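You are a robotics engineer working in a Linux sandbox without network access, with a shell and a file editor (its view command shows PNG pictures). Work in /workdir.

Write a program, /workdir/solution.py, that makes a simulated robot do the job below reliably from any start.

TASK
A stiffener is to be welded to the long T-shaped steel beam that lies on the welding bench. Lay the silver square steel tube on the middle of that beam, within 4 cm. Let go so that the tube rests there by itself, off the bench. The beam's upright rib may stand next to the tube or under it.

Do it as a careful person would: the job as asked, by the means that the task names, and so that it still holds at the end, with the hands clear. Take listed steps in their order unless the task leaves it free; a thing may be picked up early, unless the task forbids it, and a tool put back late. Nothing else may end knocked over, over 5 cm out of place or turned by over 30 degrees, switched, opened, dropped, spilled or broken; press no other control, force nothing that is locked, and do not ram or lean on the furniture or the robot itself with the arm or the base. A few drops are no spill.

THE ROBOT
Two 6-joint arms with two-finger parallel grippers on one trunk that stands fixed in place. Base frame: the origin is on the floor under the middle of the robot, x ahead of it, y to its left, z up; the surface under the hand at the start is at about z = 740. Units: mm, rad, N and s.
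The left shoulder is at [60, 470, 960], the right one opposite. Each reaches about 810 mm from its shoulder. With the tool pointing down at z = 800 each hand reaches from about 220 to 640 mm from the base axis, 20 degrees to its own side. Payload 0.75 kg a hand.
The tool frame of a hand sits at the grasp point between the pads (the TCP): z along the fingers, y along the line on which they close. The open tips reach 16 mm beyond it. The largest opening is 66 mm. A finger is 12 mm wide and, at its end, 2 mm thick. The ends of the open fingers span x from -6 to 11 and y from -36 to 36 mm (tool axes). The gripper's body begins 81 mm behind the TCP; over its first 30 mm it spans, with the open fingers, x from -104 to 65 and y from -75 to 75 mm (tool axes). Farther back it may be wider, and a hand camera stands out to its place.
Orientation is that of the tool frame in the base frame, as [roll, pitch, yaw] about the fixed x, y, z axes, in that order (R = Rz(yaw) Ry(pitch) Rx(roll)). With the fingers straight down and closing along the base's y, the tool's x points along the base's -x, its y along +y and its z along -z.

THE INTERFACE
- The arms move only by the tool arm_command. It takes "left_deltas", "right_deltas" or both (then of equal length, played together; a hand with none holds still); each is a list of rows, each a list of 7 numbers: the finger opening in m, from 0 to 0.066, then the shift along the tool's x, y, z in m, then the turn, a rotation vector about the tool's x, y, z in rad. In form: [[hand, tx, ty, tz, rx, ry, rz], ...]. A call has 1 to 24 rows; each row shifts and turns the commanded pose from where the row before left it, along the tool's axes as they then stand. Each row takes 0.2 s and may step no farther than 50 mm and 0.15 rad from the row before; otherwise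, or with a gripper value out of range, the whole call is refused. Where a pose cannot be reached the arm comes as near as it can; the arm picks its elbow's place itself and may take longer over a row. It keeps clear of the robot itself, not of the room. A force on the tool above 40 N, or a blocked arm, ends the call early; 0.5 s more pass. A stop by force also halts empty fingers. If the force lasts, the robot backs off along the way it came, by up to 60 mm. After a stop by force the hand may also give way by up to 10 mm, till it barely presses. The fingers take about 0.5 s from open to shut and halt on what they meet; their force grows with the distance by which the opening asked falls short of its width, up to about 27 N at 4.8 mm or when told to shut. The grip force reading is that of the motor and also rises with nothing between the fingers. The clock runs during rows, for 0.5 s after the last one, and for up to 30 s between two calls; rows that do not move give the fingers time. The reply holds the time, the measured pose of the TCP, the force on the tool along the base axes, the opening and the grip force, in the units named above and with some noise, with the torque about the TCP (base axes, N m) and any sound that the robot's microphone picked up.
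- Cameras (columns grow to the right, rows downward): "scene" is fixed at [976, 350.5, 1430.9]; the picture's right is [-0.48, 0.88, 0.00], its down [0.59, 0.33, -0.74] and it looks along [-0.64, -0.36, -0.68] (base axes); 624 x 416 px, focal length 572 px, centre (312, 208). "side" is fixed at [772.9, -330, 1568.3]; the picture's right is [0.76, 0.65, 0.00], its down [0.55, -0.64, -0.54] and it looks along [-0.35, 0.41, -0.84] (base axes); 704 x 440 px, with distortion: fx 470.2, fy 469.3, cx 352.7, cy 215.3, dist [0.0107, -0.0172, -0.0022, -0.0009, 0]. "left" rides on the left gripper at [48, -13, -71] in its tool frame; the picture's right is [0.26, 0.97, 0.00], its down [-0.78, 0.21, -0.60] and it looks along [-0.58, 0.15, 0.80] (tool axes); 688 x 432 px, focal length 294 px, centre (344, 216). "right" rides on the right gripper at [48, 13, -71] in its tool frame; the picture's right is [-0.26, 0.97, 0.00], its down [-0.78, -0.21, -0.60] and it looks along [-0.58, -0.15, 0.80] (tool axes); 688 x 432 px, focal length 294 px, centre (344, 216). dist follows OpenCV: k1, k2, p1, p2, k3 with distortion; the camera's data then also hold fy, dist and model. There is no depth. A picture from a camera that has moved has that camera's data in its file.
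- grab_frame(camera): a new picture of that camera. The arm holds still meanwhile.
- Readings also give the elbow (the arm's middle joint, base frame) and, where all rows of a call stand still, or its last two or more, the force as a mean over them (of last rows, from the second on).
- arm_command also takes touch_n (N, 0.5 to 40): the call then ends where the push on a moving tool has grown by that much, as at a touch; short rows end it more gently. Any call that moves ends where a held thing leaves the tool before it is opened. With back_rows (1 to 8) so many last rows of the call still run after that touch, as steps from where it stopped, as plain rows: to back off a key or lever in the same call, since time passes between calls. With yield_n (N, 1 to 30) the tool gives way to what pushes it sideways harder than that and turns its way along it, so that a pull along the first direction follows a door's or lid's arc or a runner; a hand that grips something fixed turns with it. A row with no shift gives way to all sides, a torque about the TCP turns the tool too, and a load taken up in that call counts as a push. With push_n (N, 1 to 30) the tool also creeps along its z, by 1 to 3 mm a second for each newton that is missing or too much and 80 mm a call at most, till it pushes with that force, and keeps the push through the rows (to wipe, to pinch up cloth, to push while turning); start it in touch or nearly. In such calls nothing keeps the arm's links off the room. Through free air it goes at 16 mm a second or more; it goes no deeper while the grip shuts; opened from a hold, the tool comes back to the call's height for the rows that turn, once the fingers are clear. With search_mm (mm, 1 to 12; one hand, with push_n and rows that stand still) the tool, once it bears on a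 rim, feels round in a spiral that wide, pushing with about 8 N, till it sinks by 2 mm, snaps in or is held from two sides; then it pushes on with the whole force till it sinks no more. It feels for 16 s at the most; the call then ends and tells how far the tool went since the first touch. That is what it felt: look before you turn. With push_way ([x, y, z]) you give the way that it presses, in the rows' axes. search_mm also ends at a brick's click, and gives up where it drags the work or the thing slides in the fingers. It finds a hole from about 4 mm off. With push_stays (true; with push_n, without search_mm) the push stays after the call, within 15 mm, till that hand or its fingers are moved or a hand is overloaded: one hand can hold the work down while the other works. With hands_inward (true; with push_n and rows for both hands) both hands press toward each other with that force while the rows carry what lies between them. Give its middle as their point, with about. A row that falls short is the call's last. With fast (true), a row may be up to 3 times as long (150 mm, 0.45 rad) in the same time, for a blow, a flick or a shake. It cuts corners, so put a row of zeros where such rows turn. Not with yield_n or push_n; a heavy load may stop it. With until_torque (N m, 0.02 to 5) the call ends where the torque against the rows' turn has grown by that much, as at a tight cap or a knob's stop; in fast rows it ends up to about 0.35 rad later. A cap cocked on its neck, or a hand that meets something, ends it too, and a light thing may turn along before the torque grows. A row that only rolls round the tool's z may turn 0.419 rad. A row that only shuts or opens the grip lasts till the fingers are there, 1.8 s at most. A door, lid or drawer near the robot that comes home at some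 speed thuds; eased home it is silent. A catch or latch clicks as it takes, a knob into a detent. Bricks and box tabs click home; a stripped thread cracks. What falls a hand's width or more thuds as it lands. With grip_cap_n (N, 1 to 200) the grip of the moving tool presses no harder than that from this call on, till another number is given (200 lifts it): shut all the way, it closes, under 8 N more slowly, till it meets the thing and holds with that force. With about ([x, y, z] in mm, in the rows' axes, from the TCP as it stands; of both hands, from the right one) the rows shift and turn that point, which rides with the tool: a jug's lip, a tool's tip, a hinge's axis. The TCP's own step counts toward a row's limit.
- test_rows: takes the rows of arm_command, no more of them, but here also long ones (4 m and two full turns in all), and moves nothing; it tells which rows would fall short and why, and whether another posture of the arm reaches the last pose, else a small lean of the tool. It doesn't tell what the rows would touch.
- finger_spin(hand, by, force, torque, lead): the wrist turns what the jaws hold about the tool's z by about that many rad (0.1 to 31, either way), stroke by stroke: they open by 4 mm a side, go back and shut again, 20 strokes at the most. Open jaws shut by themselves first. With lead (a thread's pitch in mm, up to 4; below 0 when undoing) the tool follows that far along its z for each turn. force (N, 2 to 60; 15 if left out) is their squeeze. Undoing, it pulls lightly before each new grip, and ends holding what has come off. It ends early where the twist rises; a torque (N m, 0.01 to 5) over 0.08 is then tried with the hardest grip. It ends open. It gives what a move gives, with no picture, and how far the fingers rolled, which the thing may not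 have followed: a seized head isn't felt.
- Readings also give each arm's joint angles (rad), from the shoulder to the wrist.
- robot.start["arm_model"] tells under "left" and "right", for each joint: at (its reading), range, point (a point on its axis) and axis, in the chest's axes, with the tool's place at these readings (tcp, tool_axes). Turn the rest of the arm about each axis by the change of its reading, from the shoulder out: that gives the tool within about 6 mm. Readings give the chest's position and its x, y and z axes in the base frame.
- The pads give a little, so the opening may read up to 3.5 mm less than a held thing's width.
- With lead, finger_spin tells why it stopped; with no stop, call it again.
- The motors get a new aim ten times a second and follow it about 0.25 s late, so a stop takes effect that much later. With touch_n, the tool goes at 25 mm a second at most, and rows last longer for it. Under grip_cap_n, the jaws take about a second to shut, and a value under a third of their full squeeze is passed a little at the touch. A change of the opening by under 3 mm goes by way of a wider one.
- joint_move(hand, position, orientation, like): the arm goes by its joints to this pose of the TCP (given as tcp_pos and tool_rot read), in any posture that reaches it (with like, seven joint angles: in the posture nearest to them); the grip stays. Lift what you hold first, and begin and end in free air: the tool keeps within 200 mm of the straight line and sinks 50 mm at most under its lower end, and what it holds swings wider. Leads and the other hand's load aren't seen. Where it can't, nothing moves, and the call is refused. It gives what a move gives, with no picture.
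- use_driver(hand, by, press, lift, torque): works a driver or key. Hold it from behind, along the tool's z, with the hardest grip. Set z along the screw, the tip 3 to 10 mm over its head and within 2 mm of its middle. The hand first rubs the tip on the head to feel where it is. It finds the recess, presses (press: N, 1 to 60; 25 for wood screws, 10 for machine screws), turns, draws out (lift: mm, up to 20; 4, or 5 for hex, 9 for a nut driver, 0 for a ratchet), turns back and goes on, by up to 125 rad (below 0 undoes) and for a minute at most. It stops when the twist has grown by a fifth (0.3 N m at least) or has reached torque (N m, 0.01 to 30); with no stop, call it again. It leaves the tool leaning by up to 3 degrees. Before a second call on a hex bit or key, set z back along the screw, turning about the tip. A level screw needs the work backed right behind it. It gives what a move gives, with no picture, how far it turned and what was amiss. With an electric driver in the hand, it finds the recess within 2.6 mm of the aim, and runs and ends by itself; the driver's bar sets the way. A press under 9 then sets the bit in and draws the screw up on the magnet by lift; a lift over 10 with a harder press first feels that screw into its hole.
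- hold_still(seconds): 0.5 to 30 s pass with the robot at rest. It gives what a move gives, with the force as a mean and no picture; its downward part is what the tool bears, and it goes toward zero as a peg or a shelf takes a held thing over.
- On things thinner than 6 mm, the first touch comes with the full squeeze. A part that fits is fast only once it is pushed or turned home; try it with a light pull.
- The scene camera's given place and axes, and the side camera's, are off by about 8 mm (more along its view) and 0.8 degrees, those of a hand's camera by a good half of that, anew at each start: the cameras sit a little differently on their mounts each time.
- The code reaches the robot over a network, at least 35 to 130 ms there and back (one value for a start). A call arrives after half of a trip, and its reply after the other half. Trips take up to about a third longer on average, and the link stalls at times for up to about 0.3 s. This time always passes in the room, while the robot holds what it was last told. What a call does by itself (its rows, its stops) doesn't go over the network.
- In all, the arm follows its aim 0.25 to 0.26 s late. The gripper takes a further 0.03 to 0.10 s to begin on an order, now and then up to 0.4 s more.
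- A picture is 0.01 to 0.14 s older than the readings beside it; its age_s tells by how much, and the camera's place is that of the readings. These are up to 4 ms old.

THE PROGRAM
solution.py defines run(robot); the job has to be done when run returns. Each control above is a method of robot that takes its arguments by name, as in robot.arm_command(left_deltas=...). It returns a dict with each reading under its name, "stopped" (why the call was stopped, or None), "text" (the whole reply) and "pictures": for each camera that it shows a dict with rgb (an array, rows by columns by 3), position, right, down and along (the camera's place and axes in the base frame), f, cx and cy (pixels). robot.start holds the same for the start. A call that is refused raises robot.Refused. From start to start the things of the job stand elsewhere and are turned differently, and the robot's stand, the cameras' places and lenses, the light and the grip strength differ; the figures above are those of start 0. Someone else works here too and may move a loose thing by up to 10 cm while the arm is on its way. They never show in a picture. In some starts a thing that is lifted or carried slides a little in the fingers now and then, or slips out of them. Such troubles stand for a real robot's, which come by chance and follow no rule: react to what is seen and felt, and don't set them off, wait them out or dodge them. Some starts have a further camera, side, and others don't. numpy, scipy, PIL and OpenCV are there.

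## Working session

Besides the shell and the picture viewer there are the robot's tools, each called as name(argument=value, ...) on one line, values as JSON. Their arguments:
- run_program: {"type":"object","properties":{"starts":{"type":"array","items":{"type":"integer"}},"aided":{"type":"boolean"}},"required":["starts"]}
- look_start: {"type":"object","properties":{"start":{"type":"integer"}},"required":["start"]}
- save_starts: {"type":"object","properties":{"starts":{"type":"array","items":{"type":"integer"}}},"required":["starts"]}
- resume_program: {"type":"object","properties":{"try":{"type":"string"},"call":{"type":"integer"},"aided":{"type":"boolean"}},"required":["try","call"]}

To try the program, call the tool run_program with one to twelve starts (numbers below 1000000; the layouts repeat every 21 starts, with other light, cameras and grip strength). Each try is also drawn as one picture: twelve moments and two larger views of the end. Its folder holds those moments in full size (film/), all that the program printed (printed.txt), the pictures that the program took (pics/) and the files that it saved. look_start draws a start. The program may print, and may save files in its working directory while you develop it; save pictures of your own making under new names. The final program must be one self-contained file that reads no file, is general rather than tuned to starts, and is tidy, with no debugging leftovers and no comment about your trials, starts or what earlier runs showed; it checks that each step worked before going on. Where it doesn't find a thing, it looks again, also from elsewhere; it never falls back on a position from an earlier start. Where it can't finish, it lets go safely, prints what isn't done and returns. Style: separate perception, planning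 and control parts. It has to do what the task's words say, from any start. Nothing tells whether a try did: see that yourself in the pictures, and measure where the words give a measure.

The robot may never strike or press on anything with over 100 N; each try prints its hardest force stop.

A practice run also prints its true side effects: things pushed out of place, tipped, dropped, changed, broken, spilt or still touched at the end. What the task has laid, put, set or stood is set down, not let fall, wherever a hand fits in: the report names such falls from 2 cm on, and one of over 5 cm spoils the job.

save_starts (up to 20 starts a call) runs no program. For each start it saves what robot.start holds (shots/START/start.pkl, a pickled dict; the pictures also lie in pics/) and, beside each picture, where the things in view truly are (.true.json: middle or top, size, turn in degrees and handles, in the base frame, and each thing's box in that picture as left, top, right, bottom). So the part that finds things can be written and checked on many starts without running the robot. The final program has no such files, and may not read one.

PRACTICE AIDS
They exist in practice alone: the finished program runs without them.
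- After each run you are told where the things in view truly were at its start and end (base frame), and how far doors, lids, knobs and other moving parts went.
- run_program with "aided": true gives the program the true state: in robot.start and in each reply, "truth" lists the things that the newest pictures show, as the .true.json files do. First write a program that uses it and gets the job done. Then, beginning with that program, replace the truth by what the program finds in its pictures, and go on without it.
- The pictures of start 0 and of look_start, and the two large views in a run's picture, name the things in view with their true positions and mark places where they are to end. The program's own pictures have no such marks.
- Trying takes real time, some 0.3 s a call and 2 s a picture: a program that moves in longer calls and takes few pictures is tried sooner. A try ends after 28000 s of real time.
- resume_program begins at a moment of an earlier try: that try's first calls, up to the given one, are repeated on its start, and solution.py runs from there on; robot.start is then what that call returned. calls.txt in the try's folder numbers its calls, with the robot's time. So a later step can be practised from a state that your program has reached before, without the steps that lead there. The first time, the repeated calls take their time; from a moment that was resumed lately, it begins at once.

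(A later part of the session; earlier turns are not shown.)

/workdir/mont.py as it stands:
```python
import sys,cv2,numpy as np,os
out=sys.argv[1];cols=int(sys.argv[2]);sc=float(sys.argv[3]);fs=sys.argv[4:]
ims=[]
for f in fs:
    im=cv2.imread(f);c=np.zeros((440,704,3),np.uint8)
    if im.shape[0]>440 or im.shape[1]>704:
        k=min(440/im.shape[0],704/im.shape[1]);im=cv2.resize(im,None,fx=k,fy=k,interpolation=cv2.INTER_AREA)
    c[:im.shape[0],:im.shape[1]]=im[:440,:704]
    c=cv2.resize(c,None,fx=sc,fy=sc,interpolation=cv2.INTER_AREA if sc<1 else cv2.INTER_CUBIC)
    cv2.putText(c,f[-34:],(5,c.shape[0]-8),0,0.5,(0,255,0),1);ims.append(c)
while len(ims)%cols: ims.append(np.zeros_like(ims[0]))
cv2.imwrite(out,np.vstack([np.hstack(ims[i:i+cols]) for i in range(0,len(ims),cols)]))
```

run_program(starts=[4,5,6,7,8,9,10,11,12,13,14,15], aided=true)

```text
start 4: the program ran to its end; ended at 42 s after 41 calls; force stops 0; side effects: none; picture: runs/006_start4/film.png
truly, at the start (base frame, mm): box tube middle [290.0, 100.0, 760.0], turned -70.0 degrees; tee beam middle [410.0, 0.0, 763.0], turned -90.0 degrees; gas nozzle middle [558.0, 281.0, 756.0], turned 50.0 degrees; wire brush middle [500.0, -229.0, 754.0], turned 94.0 degrees; bright steel plate middle [550.0, 40.0, 743.0], turned -90.0 degrees; torch trigger middle [526.0, 450.0, 756.0], turned to -0.0 degrees (shut 0.0, open 11.0); welding torch middle [524.0, 444.0, 756.0], turned 50.0 degrees; dark steel plate middle [601.0, 40.0, 743.0], turned -90.0 degrees; chipping hammer middle [682.0, 255.0, 753.0], turned 88.0 degrees
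truly, at the end (base frame, mm): box tube middle [386.0, -1.0, 766.0], turned -90.0 degrees; tee beam middle [409.0, 0.0, 763.0], turned -90.0 degrees; gas nozzle middle [558.0, 281.0, 756.0], turned 50.0 degrees; bright steel plate middle [550.0, 40.0, 743.0], turned -90.0 degrees; dark steel plate middle [601.0, 40.0, 743.0], turned -90.0 degrees; chipping hammer middle [682.0, 255.0, 753.0], turned 88.0 degrees; torch trigger middle [526.0, 450.0, 756.0], turned to -0.0 degrees (shut 0.0, open 11.0); welding torch middle [524.0, 444.0, 756.0], turned 50.0 degrees; wire brush middle [500.0, -229.0, 754.0], turned 94.0 degrees
truly, parts that move: torch trigger turns from 0 (shut) to 11 (open) degrees: -0 at the start, -0 to -0 on the way, -0 at the end

start 5: the program ran to its end; ended at 40 s after 40 calls; force stops 0; side effects: none; picture: runs/006_start5/film.png
truly, at the start (base frame, mm): box tube middle [290.0, 50.0, 760.0], turned -70.0 degrees; tee beam middle [410.0, -50.0, 763.0], turned -90.0 degrees; wire brush middle [500.0, -279.0, 754.0], turned 94.0 degrees; gas nozzle middle [558.0, 231.0, 756.0], turned 50.0 degrees; bright steel plate middle [550.0, -10.0, 743.0], turned -90.0 degrees; torch trigger middle [526.0, 400.0, 756.0], turned to -0.0 degrees (shut 0.0, open 11.0); dark steel plate middle [601.0, -10.0, 743.0], turned -90.0 degrees; welding torch middle [524.0, 394.0, 756.0], turned 50.0 degrees; thick steel plate middle [650.0, -310.0, 745.0], turned -93.0 degrees; chipping hammer middle [682.0, 205.0, 753.0], turned 88.0 degrees
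truly, at the end (base frame, mm): box tube middle [385.0, -51.0, 766.0], turned -90.0 degrees; tee beam middle [409.0, -50.0, 763.0], turned -90.0 degrees; bright steel plate middle [550.0, -10.0, 743.0], turned -90.0 degrees; dark steel plate middle [601.0, -10.0, 743.0], turned -90.0 degrees; wire brush middle [500.0, -279.0, 754.0], turned 94.0 degrees; gas nozzle middle [558.0, 231.0, 756.0], turned 50.0 degrees; thick steel plate middle [650.0, -310.0, 745.0], turned -93.0 degrees; chipping hammer middle [682.0, 205.0, 753.0], turned 88.0 degrees
truly, parts that move: torch trigger turns from 0 (shut) to 11 (open) degrees: -0 at the start, -0 to -0 on the way, -0 at the end

start 6: the program ran to its end; ended at 41 s after 41 calls; force stops 0; side effects: none; picture: runs/006_start6/film.png
truly, at the start (base frame, mm): box tube middle [390.0, 150.0, 760.0], turned -70.0 degrees; tee beam middle [510.0, 50.0, 763.0], turned -90.0 degrees; wire brush middle [600.0, -179.0, 754.0], turned 94.0 degrees; gas nozzle middle [658.0, 331.0, 756.0], turned 50.0 degrees; welding torch middle [624.0, 494.0, 756.0], turned 50.0 degrees; torch trigger middle [626.0, 500.0, 756.0], turned to -0.0 degrees (shut 0.0, open 11.0); bright steel plate middle [650.0, 90.0, 743.0], turned -90.0 degrees
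truly, at the end (base frame, mm): box tube middle [486.0, 49.0, 766.0], turned -90.0 degrees; tee beam middle [509.0, 49.0, 763.0], turned -90.0 degrees; bright steel plate middle [650.0, 90.0, 743.0], turned -90.0 degrees; wire brush middle [600.0, -179.0, 754.0], turned 94.0 degrees; dark steel plate middle [701.0, 90.0, 743.0], turned -90.0 degrees; gas nozzle middle [658.0, 331.0, 756.0], turned 50.0 degrees; thick steel plate middle [750.0, -210.0, 745.0], turned -93.0 degrees; chipping hammer middle [782.0, 305.0, 753.0], turned 88.0 degrees
truly, parts that move: torch trigger turns from 0 (shut) to 11 (open) degrees: -0 at the start, -0 to -0 on the way, -0 at the end

start 7: the program ran to its end; ended at 44 s after 43 calls; force stops 0; side effects: none; picture: runs/006_start7/film.png
truly, at the start (base frame, mm): box tube middle [290.0, 100.0, 760.0], turned -70.0 degrees; tee beam middle [410.0, 0.0, 763.0], turned -90.0 degrees; wire brush middle [500.0, -229.0, 754.0], turned 94.0 degrees; gas nozzle middle [558.0, 281.0, 756.0], turned 50.0 degrees; bright steel plate middle [550.0, 40.0, 743.0], turned -90.0 degrees; dark steel plate middle [601.0, 40.0, 743.0], turned -90.0 degrees
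truly, at the end (base frame, mm): box tube middle [386.0, -1.0, 766.0], turned -90.0 degrees; tee beam middle [409.0, 0.0, 763.0], turned -90.0 degrees; bright steel plate middle [550.0, 40.0, 743.0], turned -90.0 degrees; gas nozzle middle [558.0, 281.0, 756.0], turned 50.0 degrees; dark steel plate middle [601.0, 40.0, 743.0], turned -90.0 degrees; chipping hammer middle [682.0, 255.0, 753.0], turned 88.0 degrees; wire brush middle [500.0, -229.0, 754.0], turned 94.0 degrees; welding torch middle [524.0, 445.0, 756.0], turned 50.0 degrees

start 8: the program ran to its end; ended at 39 s after 40 calls; force stops 0; side effects: none; picture: runs/006_start8/film.png
truly, at the start (base frame, mm): box tube middle [290.0, 50.0, 760.0], turned -70.0 degrees; tee beam middle [410.0, -50.0, 763.0], turned -90.0 degrees; wire brush middle [500.0, -279.0, 754.0], turned 94.0 degrees; gas nozzle middle [558.0, 231.0, 756.0], turned 50.0 degrees; bright steel plate middle [550.0, -10.0, 743.0], turned -90.0 degrees; thick steel plate middle [650.0, -310.0, 745.0], turned -93.0 degrees; torch trigger middle [526.0, 400.0, 756.0], turned to -0.0 degrees (shut 0.0, open 11.0); dark steel plate middle [601.0, -10.0, 743.0], turned -90.0 degrees; welding torch middle [524.0, 395.0, 756.0], turned 50.0 degrees; chipping hammer middle [682.0, 205.0, 753.0], turned 88.0 degrees
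truly, at the end (base frame, mm): box tube middle [386.0, -50.0, 766.0], turned -90.0 degrees; tee beam middle [409.0, -50.0, 763.0], turned -90.0 degrees; bright steel plate middle [550.0, -10.0, 743.0], turned -90.0 degrees; wire brush middle [500.0, -279.0, 754.0], turned 94.0 degrees; dark steel plate middle [601.0, -10.0, 743.0], turned -90.0 degrees; gas nozzle middle [558.0, 231.0, 756.0], turned 50.0 degrees; thick steel plate middle [650.0, -310.0, 745.0], turned -93.0 degrees
truly, parts that move: torch trigger turns from 0 (shut) to 11 (open) degrees: -0 at the start, -0 to -0 on the way, -0 at the end

start 9: the program ran to its end; ended at 41 s after 40 calls; force stops 0; side effects: none; picture: runs/006_start9/film.png
truly, at the start (base frame, mm): box tube middle [390.0, 150.0, 760.0], turned -70.0 degrees; tee beam middle [510.0, 50.0, 763.0], turned -90.0 degrees; wire brush middle [600.0, -179.0, 754.0], turned 94.0 degrees; gas nozzle middle [658.0, 331.0, 756.0], turned 50.0 degrees; welding torch middle [624.0, 494.0, 756.0], turned 50.0 degrees; torch trigger middle [626.0, 500.0, 756.0], turned to -0.0 degrees (shut 0.0, open 11.0); bright steel plate middle [650.0, 90.0, 743.0], turned -90.0 degrees; dark steel plate middle [701.0, 90.0, 743.0], turned -90.0 degrees
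truly, at the end (base frame, mm): box tube middle [487.0, 51.0, 766.0], turned -90.0 degrees; tee beam middle [510.0, 49.0, 763.0], turned -90.0 degrees; bright steel plate middle [650.0, 90.0, 743.0], turned -90.0 degrees; gas nozzle middle [658.0, 331.0, 756.0], turned 50.0 degrees; dark steel plate middle [701.0, 90.0, 743.0], turned -90.0 degrees; chipping hammer middle [782.0, 305.0, 753.0], turned 88.0 degrees; torch trigger middle [626.0, 500.0, 756.0], turned to -0.0 degrees (shut 0.0, open 11.0); welding torch middle [624.0, 494.0, 756.0], turned 50.0 degrees; wire brush middle [600.0, -179.0, 754.0], turned 94.0 degrees
truly, parts that move: torch trigger turns from 0 (shut) to 11 (open) degrees: -0 at the start, -0 to -0 on the way, -0 at the end; right bench drawer slides from 0 (shut) to 360 (open) mm: 0 at the start, 0 to 0 on the way, 0 at the end

start 10: the program ran to its end; ended at 47 s after 44 calls; force stops 0; side effects: none; picture: runs/006_start10/film.png
truly, at the start (base frame, mm): box tube middle [290.0, 100.0, 760.0], turned -70.0 degrees; tee beam middle [410.0, 0.0, 763.0], turned -90.0 degrees; gas nozzle middle [558.0, 281.0, 756.0], turned 50.0 degrees; wire brush middle [500.0, -229.0, 754.0], turned 94.0 degrees; torch trigger middle [526.0, 450.0, 756.0], turned to -0.0 degrees (shut 0.0, open 11.0); bright steel plate middle [550.0, 40.0, 743.0], turned -90.0 degrees; welding torch middle [524.0, 444.0, 756.0], turned 50.0 degrees; dark steel plate middle [601.0, 40.0, 743.0], turned -90.0 degrees; chipping hammer middle [682.0, 255.0, 753.0], turned 88.0 degrees; thick steel plate middle [650.0, -260.0, 745.0], turned -93.0 degrees
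truly, at the end (base frame, mm): box tube middle [387.0, -3.0, 766.0], turned -90.0 degrees; tee beam middle [410.0, -1.0, 763.0], turned -90.0 degrees; bright steel plate middle [550.0, 40.0, 743.0], turned -90.0 degrees; wire brush middle [500.0, -229.0, 754.0], turned 94.0 degrees; dark steel plate middle [601.0, 40.0, 743.0], turned -90.0 degrees; gas nozzle middle [558.0, 281.0, 756.0], turned 50.0 degrees; thick steel plate middle [650.0, -260.0, 745.0], turned -93.0 degrees
truly, parts that move: torch trigger turns from 0 (shut) to 11 (open) degrees: -0 at the start, -0 to -0 on the way, -0 at the end

start 11: the program ran to its end; ended at 38 s after 40 calls; force stops 0; side effects: none; picture: runs/006_start11/film.png
truly, at the start (base frame, mm): box tube middle [340.0, 100.0, 760.0], turned -70.0 degrees; tee beam middle [460.0, 0.0, 763.0], turned -90.0 degrees; wire brush middle [550.0, -229.0, 754.0], turned 94.0 degrees; gas nozzle middle [608.0, 281.0, 756.0], turned 50.0 degrees; torch trigger middle [576.0, 450.0, 756.0], turned to -0.0 degrees (shut 0.0, open 11.0); welding torch middle [574.0, 445.0, 756.0], turned 50.0 degrees; bright steel plate middle [600.0, 40.0, 743.0], turned -90.0 degrees; chipping hammer middle [732.0, 255.0, 753.0], turned 88.0 degrees; dark steel plate middle [651.0, 40.0, 743.0], turned -90.0 degrees; thick steel plate middle [700.0, -260.0, 745.0], turned -93.0 degrees
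truly, at the end (base frame, mm): box tube middle [436.0, -2.0, 766.0], turned -90.0 degrees; tee beam middle [459.0, 0.0, 763.0], turned -90.0 degrees; bright steel plate middle [600.0, 40.0, 743.0], turned -90.0 degrees; gas nozzle middle [608.0, 281.0, 756.0], turned 50.0 degrees; dark steel plate middle [651.0, 40.0, 743.0], turned -90.0 degrees; chipping hammer middle [732.0, 255.0, 753.0], turned 88.0 degrees; torch trigger middle [576.0, 450.0, 756.0], turned to -0.0 degrees (shut 0.0, open 11.0); welding torch middle [574.0, 445.0, 756.0], turned 50.0 degrees; wire brush middle [550.0, -229.0, 754.0], turned 94.0 degrees
truly, parts that move: torch trigger turns from 0 (shut) to 11 (open) degrees: -0 at the start, -0 to -0 on the way, -0 at the end; right bench drawer slides from 0 (shut) to 360 (open) mm: 0 at the start, 0 to 0 on the way, 0 at the end

start 12: the program ran to its end; ended at 41 s after 42 calls; force stops 0; side effects: none; picture: runs/006_start12/film.png
truly, at the start (base frame, mm): box tube middle [390.0, 150.0, 760.0], turned -70.0 degrees; tee beam middle [510.0, 50.0, 763.0], turned -90.0 degrees; gas nozzle middle [658.0, 331.0, 756.0], turned 50.0 degrees; welding torch middle [624.0, 494.0, 756.0], turned 50.0 degrees; torch trigger middle [626.0, 500.0, 756.0], turned to -0.0 degrees (shut 0.0, open 11.0); wire brush middle [600.0, -179.0, 754.0], turned 94.0 degrees; chipping hammer middle [782.0, 305.0, 753.0], turned 88.0 degrees; bright steel plate middle [650.0, 90.0, 743.0], turned -90.0 degrees; dark steel plate middle [701.0, 90.0, 743.0], turned -90.0 degrees
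truly, at the end (base frame, mm): box tube middle [487.0, 49.0, 766.0], turned -90.0 degrees; tee beam middle [510.0, 49.0, 763.0], turned -90.0 degrees; bright steel plate middle [650.0, 90.0, 743.0], turned -90.0 degrees; gas nozzle middle [658.0, 331.0, 756.0], turned 50.0 degrees; dark steel plate middle [701.0, 90.0, 743.0], turned -90.0 degrees; chipping hammer middle [782.0, 305.0, 753.0], turned 88.0 degrees; torch trigger middle [626.0, 500.0, 756.0], turned to -0.0 degrees (shut 0.0, open 11.0); welding torch middle [624.0, 494.0, 756.0], turned 50.0 degrees; wire brush middle [600.0, -179.0, 754.0], turned 94.0 degrees
truly, parts that move: torch trigger turns from 0 (shut) to 11 (open) degrees: -0 at the start, -0 to -0 on the way, -0 at the end; right bench drawer slides from 0 (shut) to 360 (open) mm: 0 at the start, 0 to 0 on the way, 0 at the end

start 13: the program ran to its end; ended at 43 s after 40 calls; force stops 0; side effects: none; picture: runs/006_start13/film.png
truly, at the start (base frame, mm): box tube middle [290.0, 100.0, 760.0], turned -70.0 degrees; tee beam middle [410.0, 0.0, 763.0], turned -90.0 degrees; wire brush middle [500.0, -229.0, 754.0], turned 94.0 degrees; bright steel plate middle [550.0, 40.0, 743.0], turned -90.0 degrees; gas nozzle middle [558.0, 281.0, 756.0], turned 50.0 degrees; dark steel plate middle [601.0, 40.0, 743.0], turned -90.0 degrees; torch trigger middle [526.0, 450.0, 756.0], turned to -0.0 degrees (shut 0.0, open 11.0); welding torch middle [524.0, 445.0, 756.0], turned 50.0 degrees; chipping hammer middle [682.0, 255.0, 753.0], turned 88.0 degrees; thick steel plate middle [650.0, -260.0, 745.0], turned -93.0 degrees
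truly, at the end (base frame, mm): box tube middle [387.0, -3.0, 766.0], turned -90.0 degrees; tee beam middle [410.0, 0.0, 763.0], turned -90.0 degrees; bright steel plate middle [550.0, 40.0, 743.0], turned -90.0 degrees; gas nozzle middle [558.0, 281.0, 756.0], turned 50.0 degrees; dark steel plate middle [601.0, 40.0, 743.0], turned -90.0 degrees; chipping hammer middle [682.0, 255.0, 753.0], turned 88.0 degrees; torch trigger middle [526.0, 450.0, 756.0], turned to -0.0 degrees (shut 0.0, open 11.0); welding torch middle [524.0, 445.0, 756.0], turned 50.0 degrees; wire brush middle [500.0, -229.0, 754.0], turned 94.0 degrees
truly, parts that move: torch trigger turns from 0 (shut) to 11 (open) degrees: -0 at the start, -0 to -0 on the way, -0 at the end

start 14: the program ran to its end; ended at 42 s after 42 calls; force stops 0; side effects: none; picture: runs/006_start14/film.png
truly, at the start (base frame, mm): box tube middle [340.0, 100.0, 760.0], turned -70.0 degrees; tee beam middle [460.0, 0.0, 763.0], turned -90.0 degrees; gas nozzle middle [608.0, 281.0, 756.0], turned 50.0 degrees; wire brush middle [550.0, -229.0, 754.0], turned 94.0 degrees; bright steel plate middle [600.0, 40.0, 743.0], turned -90.0 degrees; welding torch middle [574.0, 444.0, 756.0], turned 50.0 degrees; torch trigger middle [576.0, 450.0, 756.0], turned to -0.0 degrees (shut 0.0, open 11.0); dark steel plate middle [651.0, 40.0, 743.0], turned -90.0 degrees; chipping hammer middle [732.0, 255.0, 753.0], turned 88.0 degrees
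truly, at the end (base frame, mm): box tube middle [436.0, -3.0, 766.0], turned -90.0 degrees; tee beam middle [459.0, 0.0, 763.0], turned -90.0 degrees; bright steel plate middle [600.0, 40.0, 743.0], turned -90.0 degrees; wire brush middle [550.0, -229.0, 754.0], turned 94.0 degrees; dark steel plate middle [651.0, 40.0, 743.0], turned -90.0 degrees; gas nozzle middle [608.0, 281.0, 756.0], turned 50.0 degrees; thick steel plate middle [700.0, -260.0, 745.0], turned -93.0 degrees; chipping hammer middle [732.0, 255.0, 753.0], turned 88.0 degrees
truly, parts that move: torch trigger turns from 0 (shut) to 11 (open) degrees: -0 at the start, -0 to -0 on the way, -0 at the end

start 15: the program ran to its end; ended at 41 s after 40 calls; force stops 0; side effects: none; picture: runs/006_start15/film.png
truly, at the start (base frame, mm): box tube middle [290.0, 100.0, 760.0], turned -70.0 degrees; tee beam middle [410.0, 0.0, 763.0], turned -90.0 degrees; gas nozzle middle [558.0, 281.0, 756.0], turned 50.0 degrees; torch trigger middle [526.0, 450.0, 756.0], turned to -0.0 degrees (shut 0.0, open 11.0); welding torch middle [524.0, 444.0, 756.0], turned 50.0 degrees; wire brush middle [500.0, -229.0, 754.0], turned 94.0 degrees; bright steel plate middle [550.0, 40.0, 743.0], turned -90.0 degrees; chipping hammer middle [682.0, 255.0, 753.0], turned 88.0 degrees; dark steel plate middle [601.0, 40.0, 743.0], turned -90.0 degrees
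truly, at the end (base frame, mm): box tube middle [386.0, -3.0, 766.0], turned -90.0 degrees; tee beam middle [410.0, -1.0, 763.0], turned -90.0 degrees; bright steel plate middle [550.0, 40.0, 743.0], turned -90.0 degrees; gas nozzle middle [558.0, 281.0, 756.0], turned 50.0 degrees; dark steel plate middle [601.0, 40.0, 743.0], turned -90.0 degrees; chipping hammer middle [682.0, 255.0, 753.0], turned 88.0 degrees; torch trigger middle [526.0, 450.0, 756.0], turned to -0.0 degrees (shut 0.0, open 11.0); welding torch middle [524.0, 444.0, 756.0], turned 50.0 degrees; wire brush middle [500.0, -229.0, 754.0], turned 94.0 degrees
truly, parts that move: torch trigger turns from 0 (shut) to 11 (open) degrees: -0 at the start, -0 to -0 on the way, -0 at the end
```

```bash
cd /workdir; cp solution.py aided.py
for i in 4 5 6 7 8 9 10 11 12 13 14 15; do d=runs/006_start$i; echo $i $(sed -n 2p $d/out.txt | cut -c1-5) $(grep -c '^high' $d/out.txt) $(grep -E '^(pre|lift2|beside|over|set) ' $d/out.txt | sed -E 's/^([a-z0-9]+) .* w ([0-9.]+) None/\1 \2/; s/\.0//g' | awk '{a[$1]=$0; if(!($1 in s)){s[$1]=1;o[n++]=$1}} END{for(i=0;i<n;i++)printf "%s ",a[o[i]]}'); done; cut -c1-175 runs/006_start10/out.txt; cat runs/006_start10/calls.txt | tail -12 | tr '\n' ';'
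```

```text
4 [1, n 1 pre 65.9 ([290, 100, 760], -70, 0) lift2 40 ([292, 101, 785], -69, 0) beside 40 ([325, 2, 781], -89, 1) over 40 ([376, 0, 784], -90, 1) set 40 ([376, 0, 766], -90, 1)
5 [-1, 1 pre 66.1 ([290, 50, 760], -70, 0) lift2 39.8 ([295, 50, 785], -68, 2) beside 39.8 ([328, -50, 783], -88, 2) over 39.8 ([376, -50, 783], -90, 2) set 39.8 ([376, -51, 767], -90, 2)
6 [-1, 1 pre 66.1 ([390, 150, 760], -70, 0) lift2 40 ([395, 154, 785], -64, 3) beside 39.8 ([429, 52, 782], -85, 3) over 39.7 ([476, 49, 787], -90, 4) set 39.7 ([476, 49, 771], -90, 3)
7 [1, n 1 pre 65.9 ([290, 100, 760], -70, 0) lift2 39.6 ([287, 102, 783], -74, 1) beside 39.6 ([323, 1, 782], -93, 2) over 39.6 ([375, 1, 783], -90, 1) set 39.6 ([377, 0, 766], -90, 2)
8 [-1, 1 pre 66.1 ([290, 50, 760], -70, 0) lift2 40 ([289, 46, 788], -72, 3) beside 40 ([322, -53, 782], -92, 3) over 40 ([375, -49, 785], -90, 3) set 40 ([376, -50, 766], -90, 3)
9 [1, n 1 pre 66.1 ([390, 150, 760], -70, 0) lift2 39.8 ([390, 148, 786], -75, 2) beside 39.8 ([424, 48, 786], -95, 1) over 39.8 ([475, 52, 786], -90, 1) set 39.8 ([477, 51, 767], -90, 2)
10 [-1, 1 pre 65.9 ([290, 100, 760], -70, 0) lift2 39.9 ([290, 96, 784], -71, 0) beside 39.9 ([322, -3, 782], -91, 1) over 39.9 ([376, 0, 782], -90, 0) set 39.9 ([376, -2, 766], -90, 0)
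11 [1, n 1 pre 65.8 ([340, 100, 760], -70, 0) lift2 40.2 ([338, 99, 785], -66, 2) beside 40.2 ([374, -1, 785], -87, 1) over 40.2 ([427, -2, 784], -90, 1) set 40.2 ([427, -2, 767], -90, 1)
12 [1, n 1 pre 65.9 ([390, 150, 760], -70, 0) lift2 39.8 ([392, 150, 785], -65, 1) beside 39.8 ([424, 51, 780], -85, 2) over 39.8 ([476, 50, 780], -90, 1) set 39.8 ([477, 49, 766], -90, 1)
13 [1, n 1 pre 66.2 ([290, 100, 760], -70, 0) lift2 39.8 ([286, 101, 784], -69, 0) beside 39.8 ([324, -1, 782], -89, 0) over 39.8 ([377, 0, 786], -90, 0) set 39.8 ([379, -3, 773], -90, 1)
14 [-1, 1 pre 66 ([340, 100, 760], -70, 0) lift2 39.8 ([339, 98, 785], -75, 3) beside 39.8 ([372, 0, 777], -94, 2) over 39.8 ([427, -1, 787], -89, 3) set 39.8 ([426, -3, 766], -90, 3)
15 [1, n 1 pre 66 ([290, 100, 760], -70, 0) lift2 39.7 ([291, 100, 787], -66, 2) beside 39.7 ([325, 0, 788], -86, 2) over 39.7 ([375, -2, 787], -90, 2) set 40 ([377, -2, 766], -90, 2)
park    2.4 err [-2.3 -2.1  1.4] [ 0.6 -0.2 -0.1] lag [ 6. -8. -1. -8.  9.  4.] dir [-1 -1  1  0  1 -1] F [9.5, 7.3, 5.1] w 66.2 None ([290.0, 100.0, 760.0], -70.0, 0)
[-1, np.float64(0.2792526803190927)] [[-0.0, -1.0, -0.0], [-0.96, 0.0, -0.28], [0.28, 0.0, -0.96]]
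high    7.0 err [ 0.5  1.1 -7.4] [ 0.8 -0.1 -0.2] lag [  1.  14. -17.   7.   1.   3.] dir [ 1  1  0  0 -1  1] F [-9.3, 14.1, -2.1] w 65.9 None ([290.0, 100.0, 760.0], -70.0, 0
mid     8.5 err [ 0.8  1.7 -3.5] [ 0.8 -0.1  0.2] lag [ -3.   6.  10.  15.  -2. -11.] dir [-1  1  1  1 -1 -1] F [1.1, -3.1, 5.9] w 65.9 None ([290.0, 100.0, 760.0], -70.0, 0)
pre     9.8 err [-0.8  0.7 -1.1] [ 0.2 -0.   0. ] lag [ -5.   5.   7.  20.  -1. -17.] dir [-1  1  1  1 -1 -1] F [1.2, -2.8, 6.4] w 65.9 None ([290.0, 100.0, 760.0], -70.0, 0)
pre     10.7 err [ 1.6 -1.8  4.5] [-0.5 -0.2 -0.1] lag [ -3. -35.  -5.  15.   6. -10.] dir [-1 -1 -1  1  1 -1] F [-1.3, 0.7, -10.0] w 65.9 None ([290.0, 100.0, 760.0], -70.0, 
pre     11.5 err [ 1.4  0.6 -2.4] [ 0.2 -0.1  0.4] lag [  2.   6.  14.  24.  -2. -21.] dir [ 0  1  1 -1 -1  1] F [3.0, -2.1, 5.5] w 65.9 None ([290.0, 100.0, 760.0], -70.0, 0)
grasp   13.2 err [-1.3  1.4  0. ] [ 0.1  0.2 -0.6] lag [ 3.  9.  9. 15. -4. -4.] dir [ 0  1  1  1 -1 -1] F [1.6, -4.0, 6.0] w 65.9 None ([290.0, 100.0, 760.0], -70.0, 0)
shut 40.2 28.8
lift    16.0 err [-1.9  2.4 -1.3] [0.5 0.2 0.3] lag [  1. -38. -15.  22.   5. -16.] dir [ 0 -1  0 -1  1  1] F [1.0, -0.5, -17.3] w 39.9 None ([287.0, 102.0, 784.0], -71.0, 0)
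lift2   16.9 err [-1.9  1.8 -3. ] [ 0.3  0.3 -0.1] lag [  1.   6. -14.  19.  -6. -13.] dir [ 0  1 -1  1 -1 -1] F [-7.4, 11.2, 0.3] w 39.9 None ([287.0, 99.0, 781.0], -71.0, 0)
lift2   17.8 err [ 0.4 -1.3 -0.3] [ 0.2  0.1 -0.2] lag [  0. -46.  -6.  18.  -1.  -8.] dir [ 0  0 -1 -1  1  1] F [0.3, 0.3, -15.0] w 39.9 None ([290.0, 96.0, 784.0], -71.0, 0)
beside  19.7 err [-2.7  4.4 -5.7] [0.6 0.5 0.3] lag [  1.   5. -23.  18.   5. -13.] dir [ 1  1 -1  1  1 -1] F [-10.3, 16.4, 0.0] w 39.9 None ([321.0, 2.0, 779.0], -91.0, 0)
beside  20.6 err [-1.6 -2.6  0.5] [ 0.1  0.  -0.5] lag [ -4. -48. -11.  17.  -4. -11.] dir [ 0  0 -1 -1  1 -1] F [-0.6, 1.5, -14.6] w 39.9 None ([322.0, -5.0, 785.0], -91.0, 0
beside  21.4 err [-2.  -0.9 -3.1] [ 0.  -0.2  0. ] lag [ -9. -47.   2.  23.  -5. -15.] dir [ 0  0  1  0 -1  1] F [11.1, -19.4, -11.1] w 39.9 None ([322.0, -3.0, 782.0], -91.0,
over    23.3 err [-0.2  1.  -2.4] [ 0.2  0.2 -0.6] lag [ -1.   0. -15.  16.   4.  -5.] dir [-1  1 -1  1  1 -1] F [-14.1, 18.7, -1.3] w 39.9 None ([376.0, 1.0, 782.0], -91.0, 0
over    24.1 err [ 0.9 -0.5 -1.7] [ 0.   0.  -0.1] lag [  4. -54.   9.  13.  -9.   1.] dir [0 0 0 0 0 1] F [15.0, -18.9, -11.5] w 39.9 None ([377.0, -1.0, 783.0], -90.0, 0)
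over    25.0 err [-0.2 -0.6 -2.6] [-0.1  0.2  0.1] lag [  3. -54.   4.   8.  -5.   4.] dir [ 0  0  1  0 -1  0] F [16.3, -21.2, -11.8] w 39.9 None ([376.0, 0.0, 782.0], -90.0, 
set     26.9 err [-0.1 -0.9  4. ] [-0.3  0.3 -0. ] lag [  5.   6.   8.   6. -13.   3.] dir [ 0  1  0  1 -1 -1] F [-3.0, 5.6, 7.8] w 39.9 None ([376.0, -2.0, 766.0], -90.0, 0)
open 45.7 0.0
up      30.5 err [ 0.2 -4.8  5.5] [-0.6  0.2 -0.2] lag [  1. -50.   8.   4.  -6.   4.] dir [ 1 -1 -1 -1  1  1] F [-0.5, -0.1, -8.7] w 45.7 None ([376.0, -3.0, 766.0], -90.0, 0
open 65.8 0.1
above   32.4 err [0.1 1.2 2.9] [-0.2 -0.2  0.5] lag [-2. 10. -5.  6.  1. -6.] dir [-1  1 -1 -1  0 -1] F [-12.2, 14.4, 1.9] w 65.8 None ([376.0, -3.0, 766.0], -90.0, 0)
above   33.2 err [ 1.5 -0.7 -1.3] [-0.1 -0.2  0.2] lag [ -1.   5.  -1.  10.  -1. -11.] dir [ 0  1 -1  0  0 -1] F [-14.3, 17.2, 2.1] w 65.8 None ([376.0, -3.0, 766.0], -90.0, 0
above   34.0 err [ 0.9  1.4 -1.4] [ 0.2 -0.1 -0.1] lag [  0. -44.  15.  11.  -5.  -8.] dir [ 0 -1  1  0  1 -1] F [14.3, -18.9, -5.8] w 65.8 None ([376.0, -3.0, 766.0], -90.0, 
strad   35.5 err [1.7 1.2 1. ] [ 0.  -0.6  0.1] lag [  1.  10.   8.  17.  -9. -11.] dir [ 0  1  1  1 -1 -1] F [3.1, -3.4, 5.6] w 65.8 None ([376.0, -3.0, 766.0], -90.0, 0)
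squeeze 46.2 29.4
open 65.9 0.0
up      44.9 err [-1.7 -0.2 -0.1] [-0.4  0.  -0.2] lag [ -3. -33. -22.   7.  14.  -0.] dir [ 0 -1 -1  0  1  1] F [-1.2, 0.4, -8.2] w 65.9 None ([387.0, -3.0, 766.0], -90.0, 0)
end     46.5 err [-0.9 -2.4 -1.5] [ 0.   0.6 -0.1] lag [ 1.  0.  0.  7.  0. -3.] dir [ 1  0 -1 -1  1  1] F [-17.1, 23.6, -6.9] w 65.9 None ([387.0, -3.0, 766.0], -90.0, 0)
33 34.0 s arm_command;34 34.1 s grab_frame;35 35.5 s arm_command;36 35.6 s grab_frame;37 41.3 s arm_command;38 41.4 s grab_frame;39 43.3 s arm_command;40 44.9 s arm_command;41 46.5 s arm_command;42 46.6 s grab_frame;43 46.7 s grab_frame;44 46.9 s grab_frame;
```

```bash
cd /workdir; python mont.py /tmp/m.png 3 0.75 $(ls runs/006_start6/pics/*left.png | sed -n '2p;3p;4p;6p;7p;8p;10p;12p;13p') $(ls runs/006_start14/pics/*left.png | sed -n '2p;7p;8p')
```

```text
(no output)
```

View /tmp/m.png

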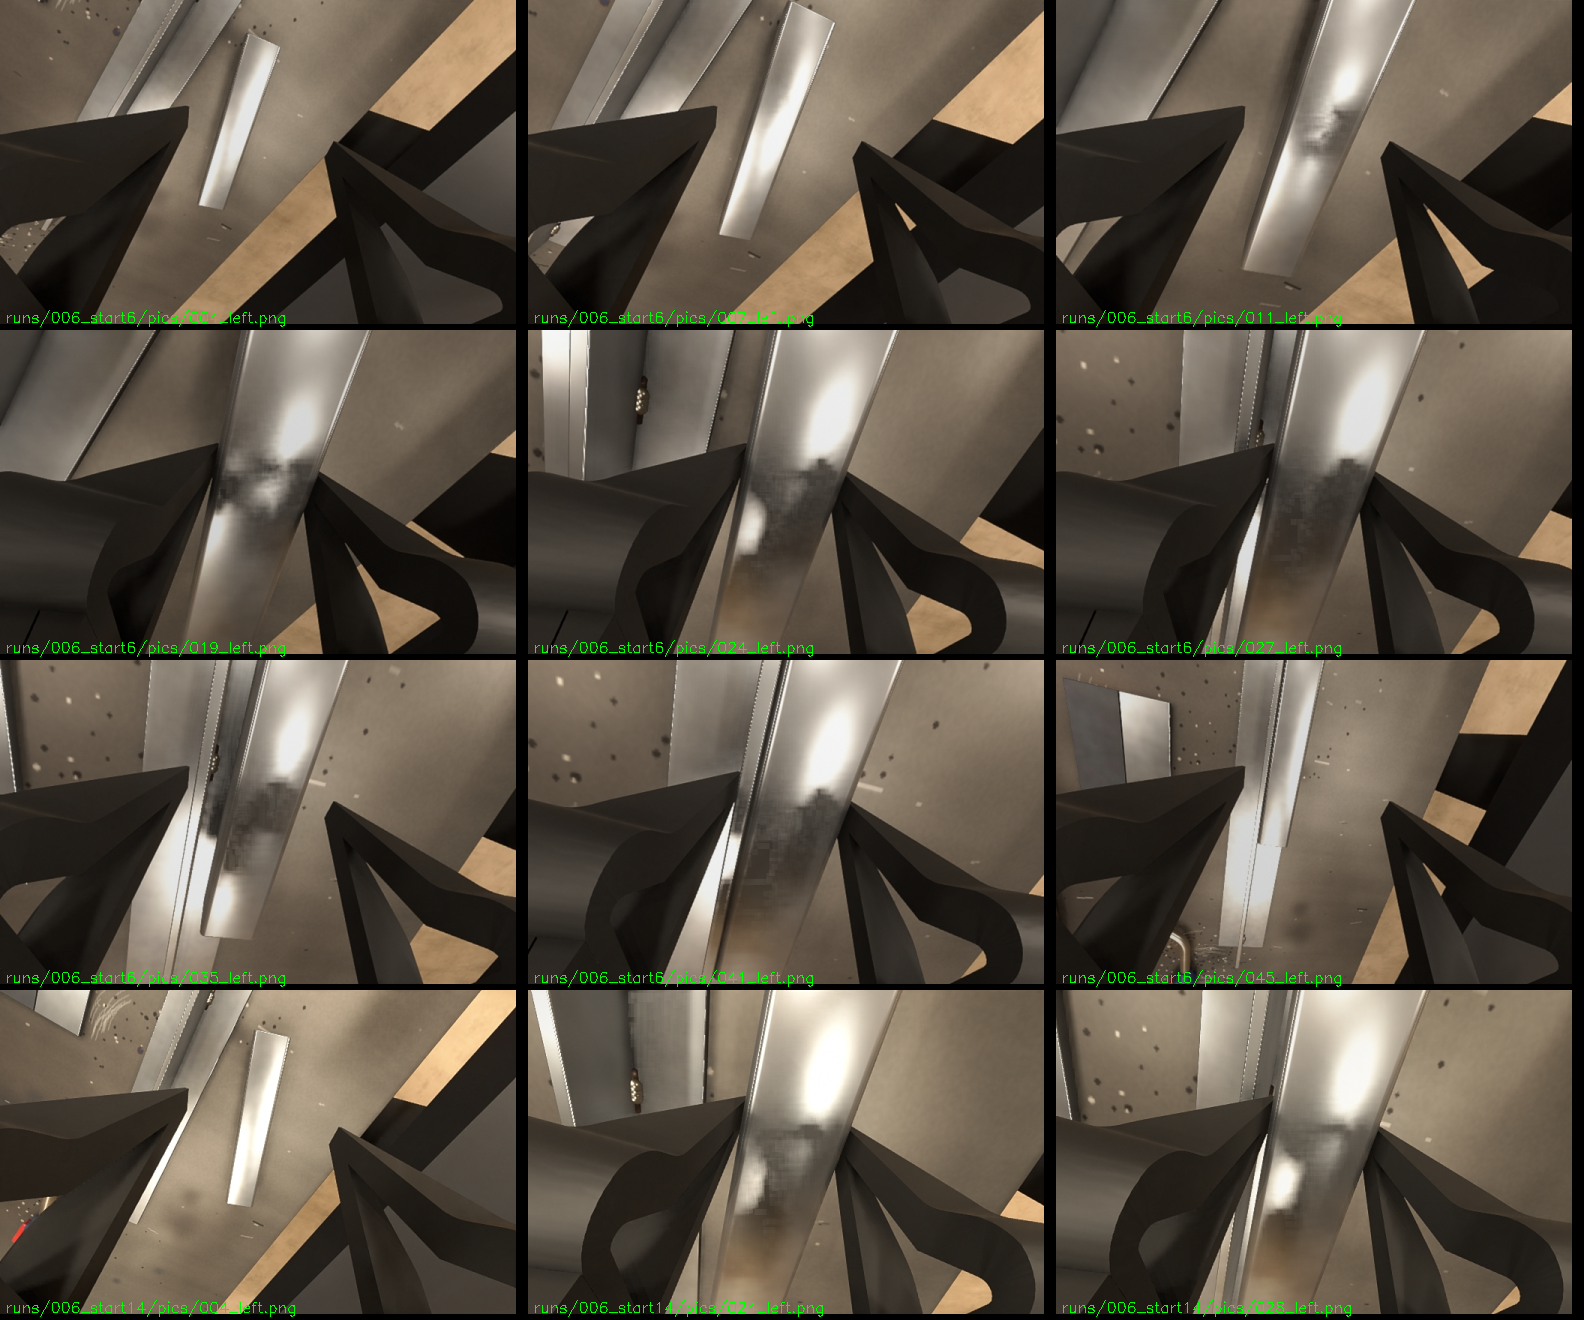

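```bash
cd /workdir; python mont.py /tmp/m.png 3 0.75 $(ls runs/006_start9/pics/*left.png | sed -n '2p;3p;4p;6p;7p;8p;10p;12p;13p') $(ls runs/006_start4/pics/*left.png | sed -n '2p;7p;8p')
```

```text
(no output)
```

View /tmp/m.png

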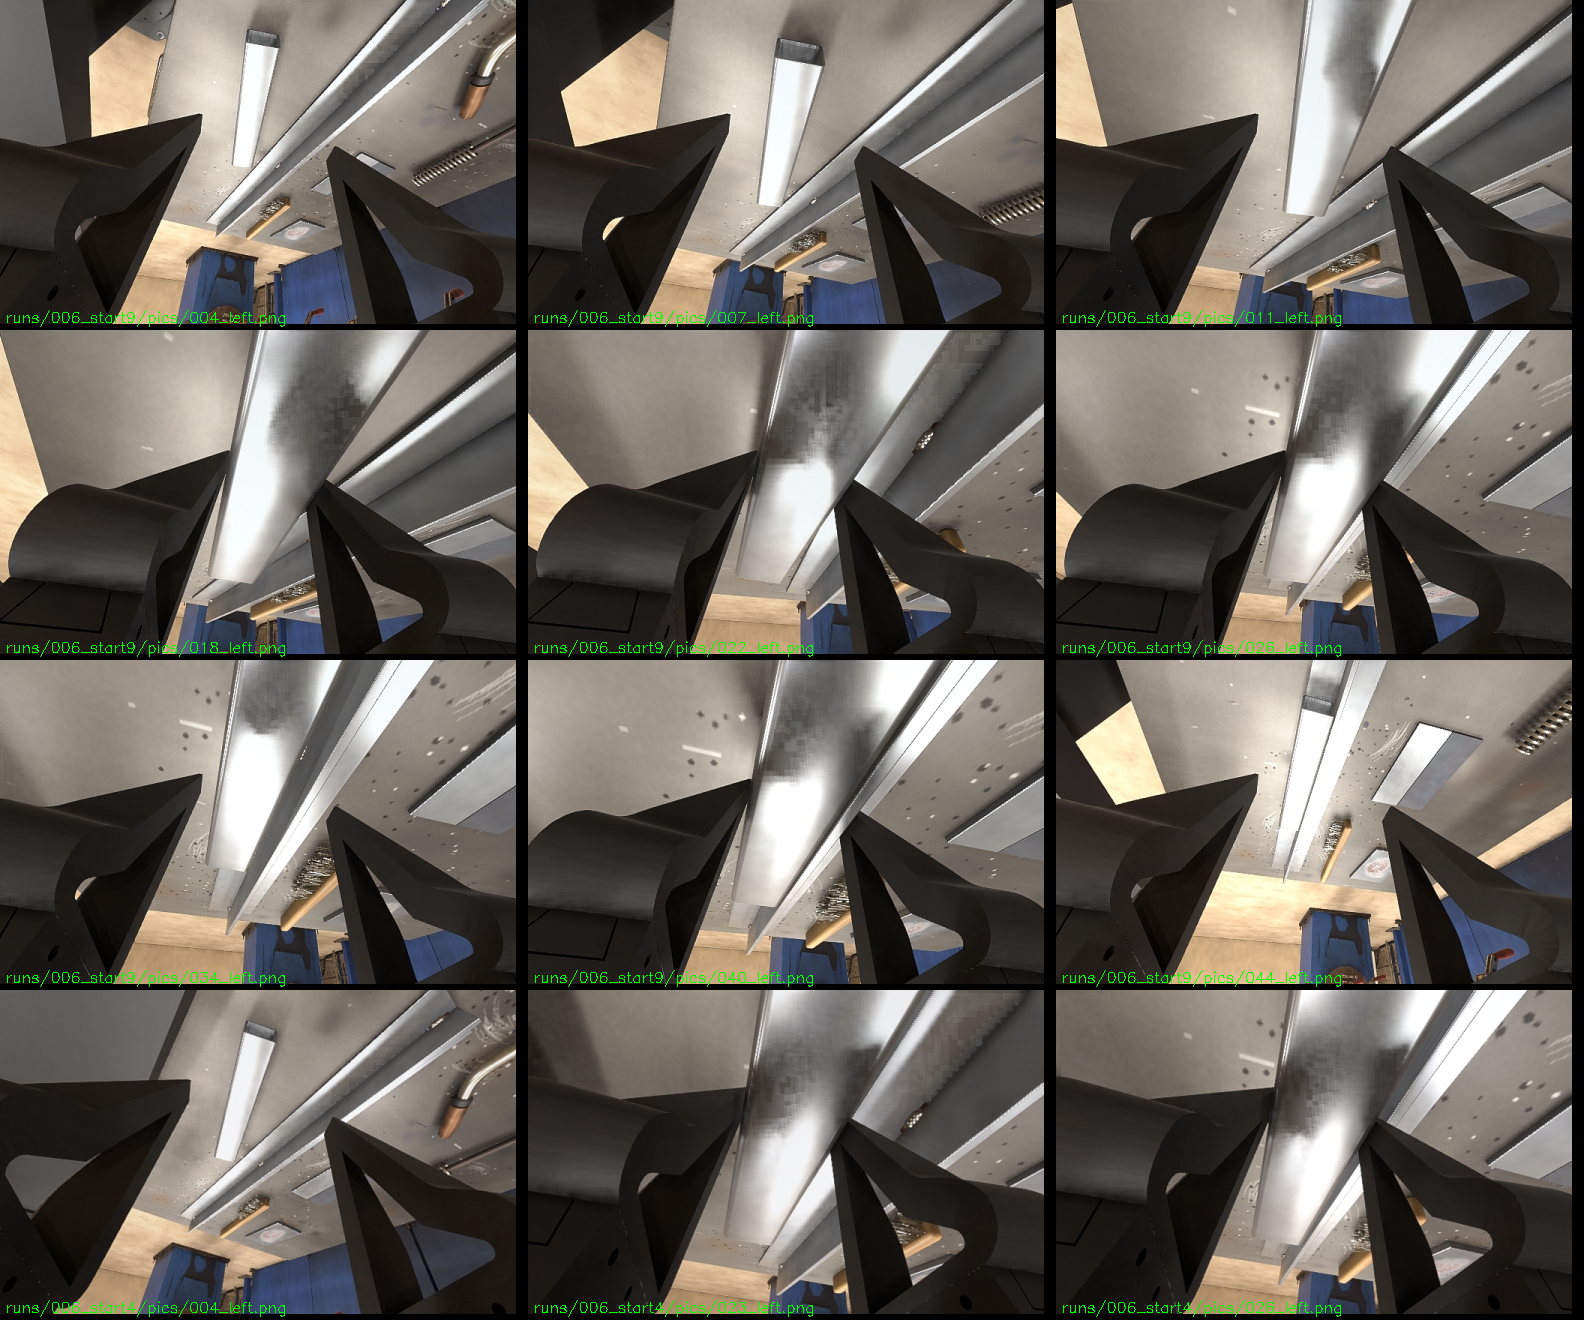

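```bash
cd /workdir; python - <<'E'
import cv2,numpy as np
def crop(f,x,y,w,h,k): return cv2.resize(cv2.imread(f)[y:y+h,x:x+w],None,fx=k,fy=k,interpolation=cv2.INTER_CUBIC)
import glob
a=sorted(glob.glob('runs/006_start9/pics/*left.png'));b=sorted(glob.glob('runs/006_start4/pics/*left.png'))
r1=np.hstack([crop(a[2],290,30,160,120,3),crop(b[2],290,10,160,120,3),crop(a[12],290,0,160,120,3)])
r2=np.hstack([crop(b[1],500,0,160,120,3),crop(a[2],240,250,160,120,3),crop(b[3],280,0,160,120,3)])
l=cv2.createLineSegmentDetector(cv2.LSD_REFINE_STD,0.8,0.6,1.0)
o=[]
for f in (b[1],'shots/6/pics/000_scene.png'):
    im=cv2.imread(f);g=cv2.cvtColor(im,cv2.COLOR_BGR2GRAY);L=l.detect(g)[0][:,0]
    c=np.zeros((440,720,3),np.uint8);c[:im.shape[0],:im.shape[1]]=im//2
    for x in L:
        if np.hypot(x[0]-x[2],x[1]-x[3])>10: cv2.line(c,(int(x[0]*16),int(x[1]*16)),(int(x[2]*16),int(x[3]*16)),(0,255,0),1,cv2.LINE_AA,4)
    o.append(c)
cv2.imwrite('/tmp/m.png',np.vstack([r1,r2,np.hstack(o)]))
E
```

```text
(no output)
```

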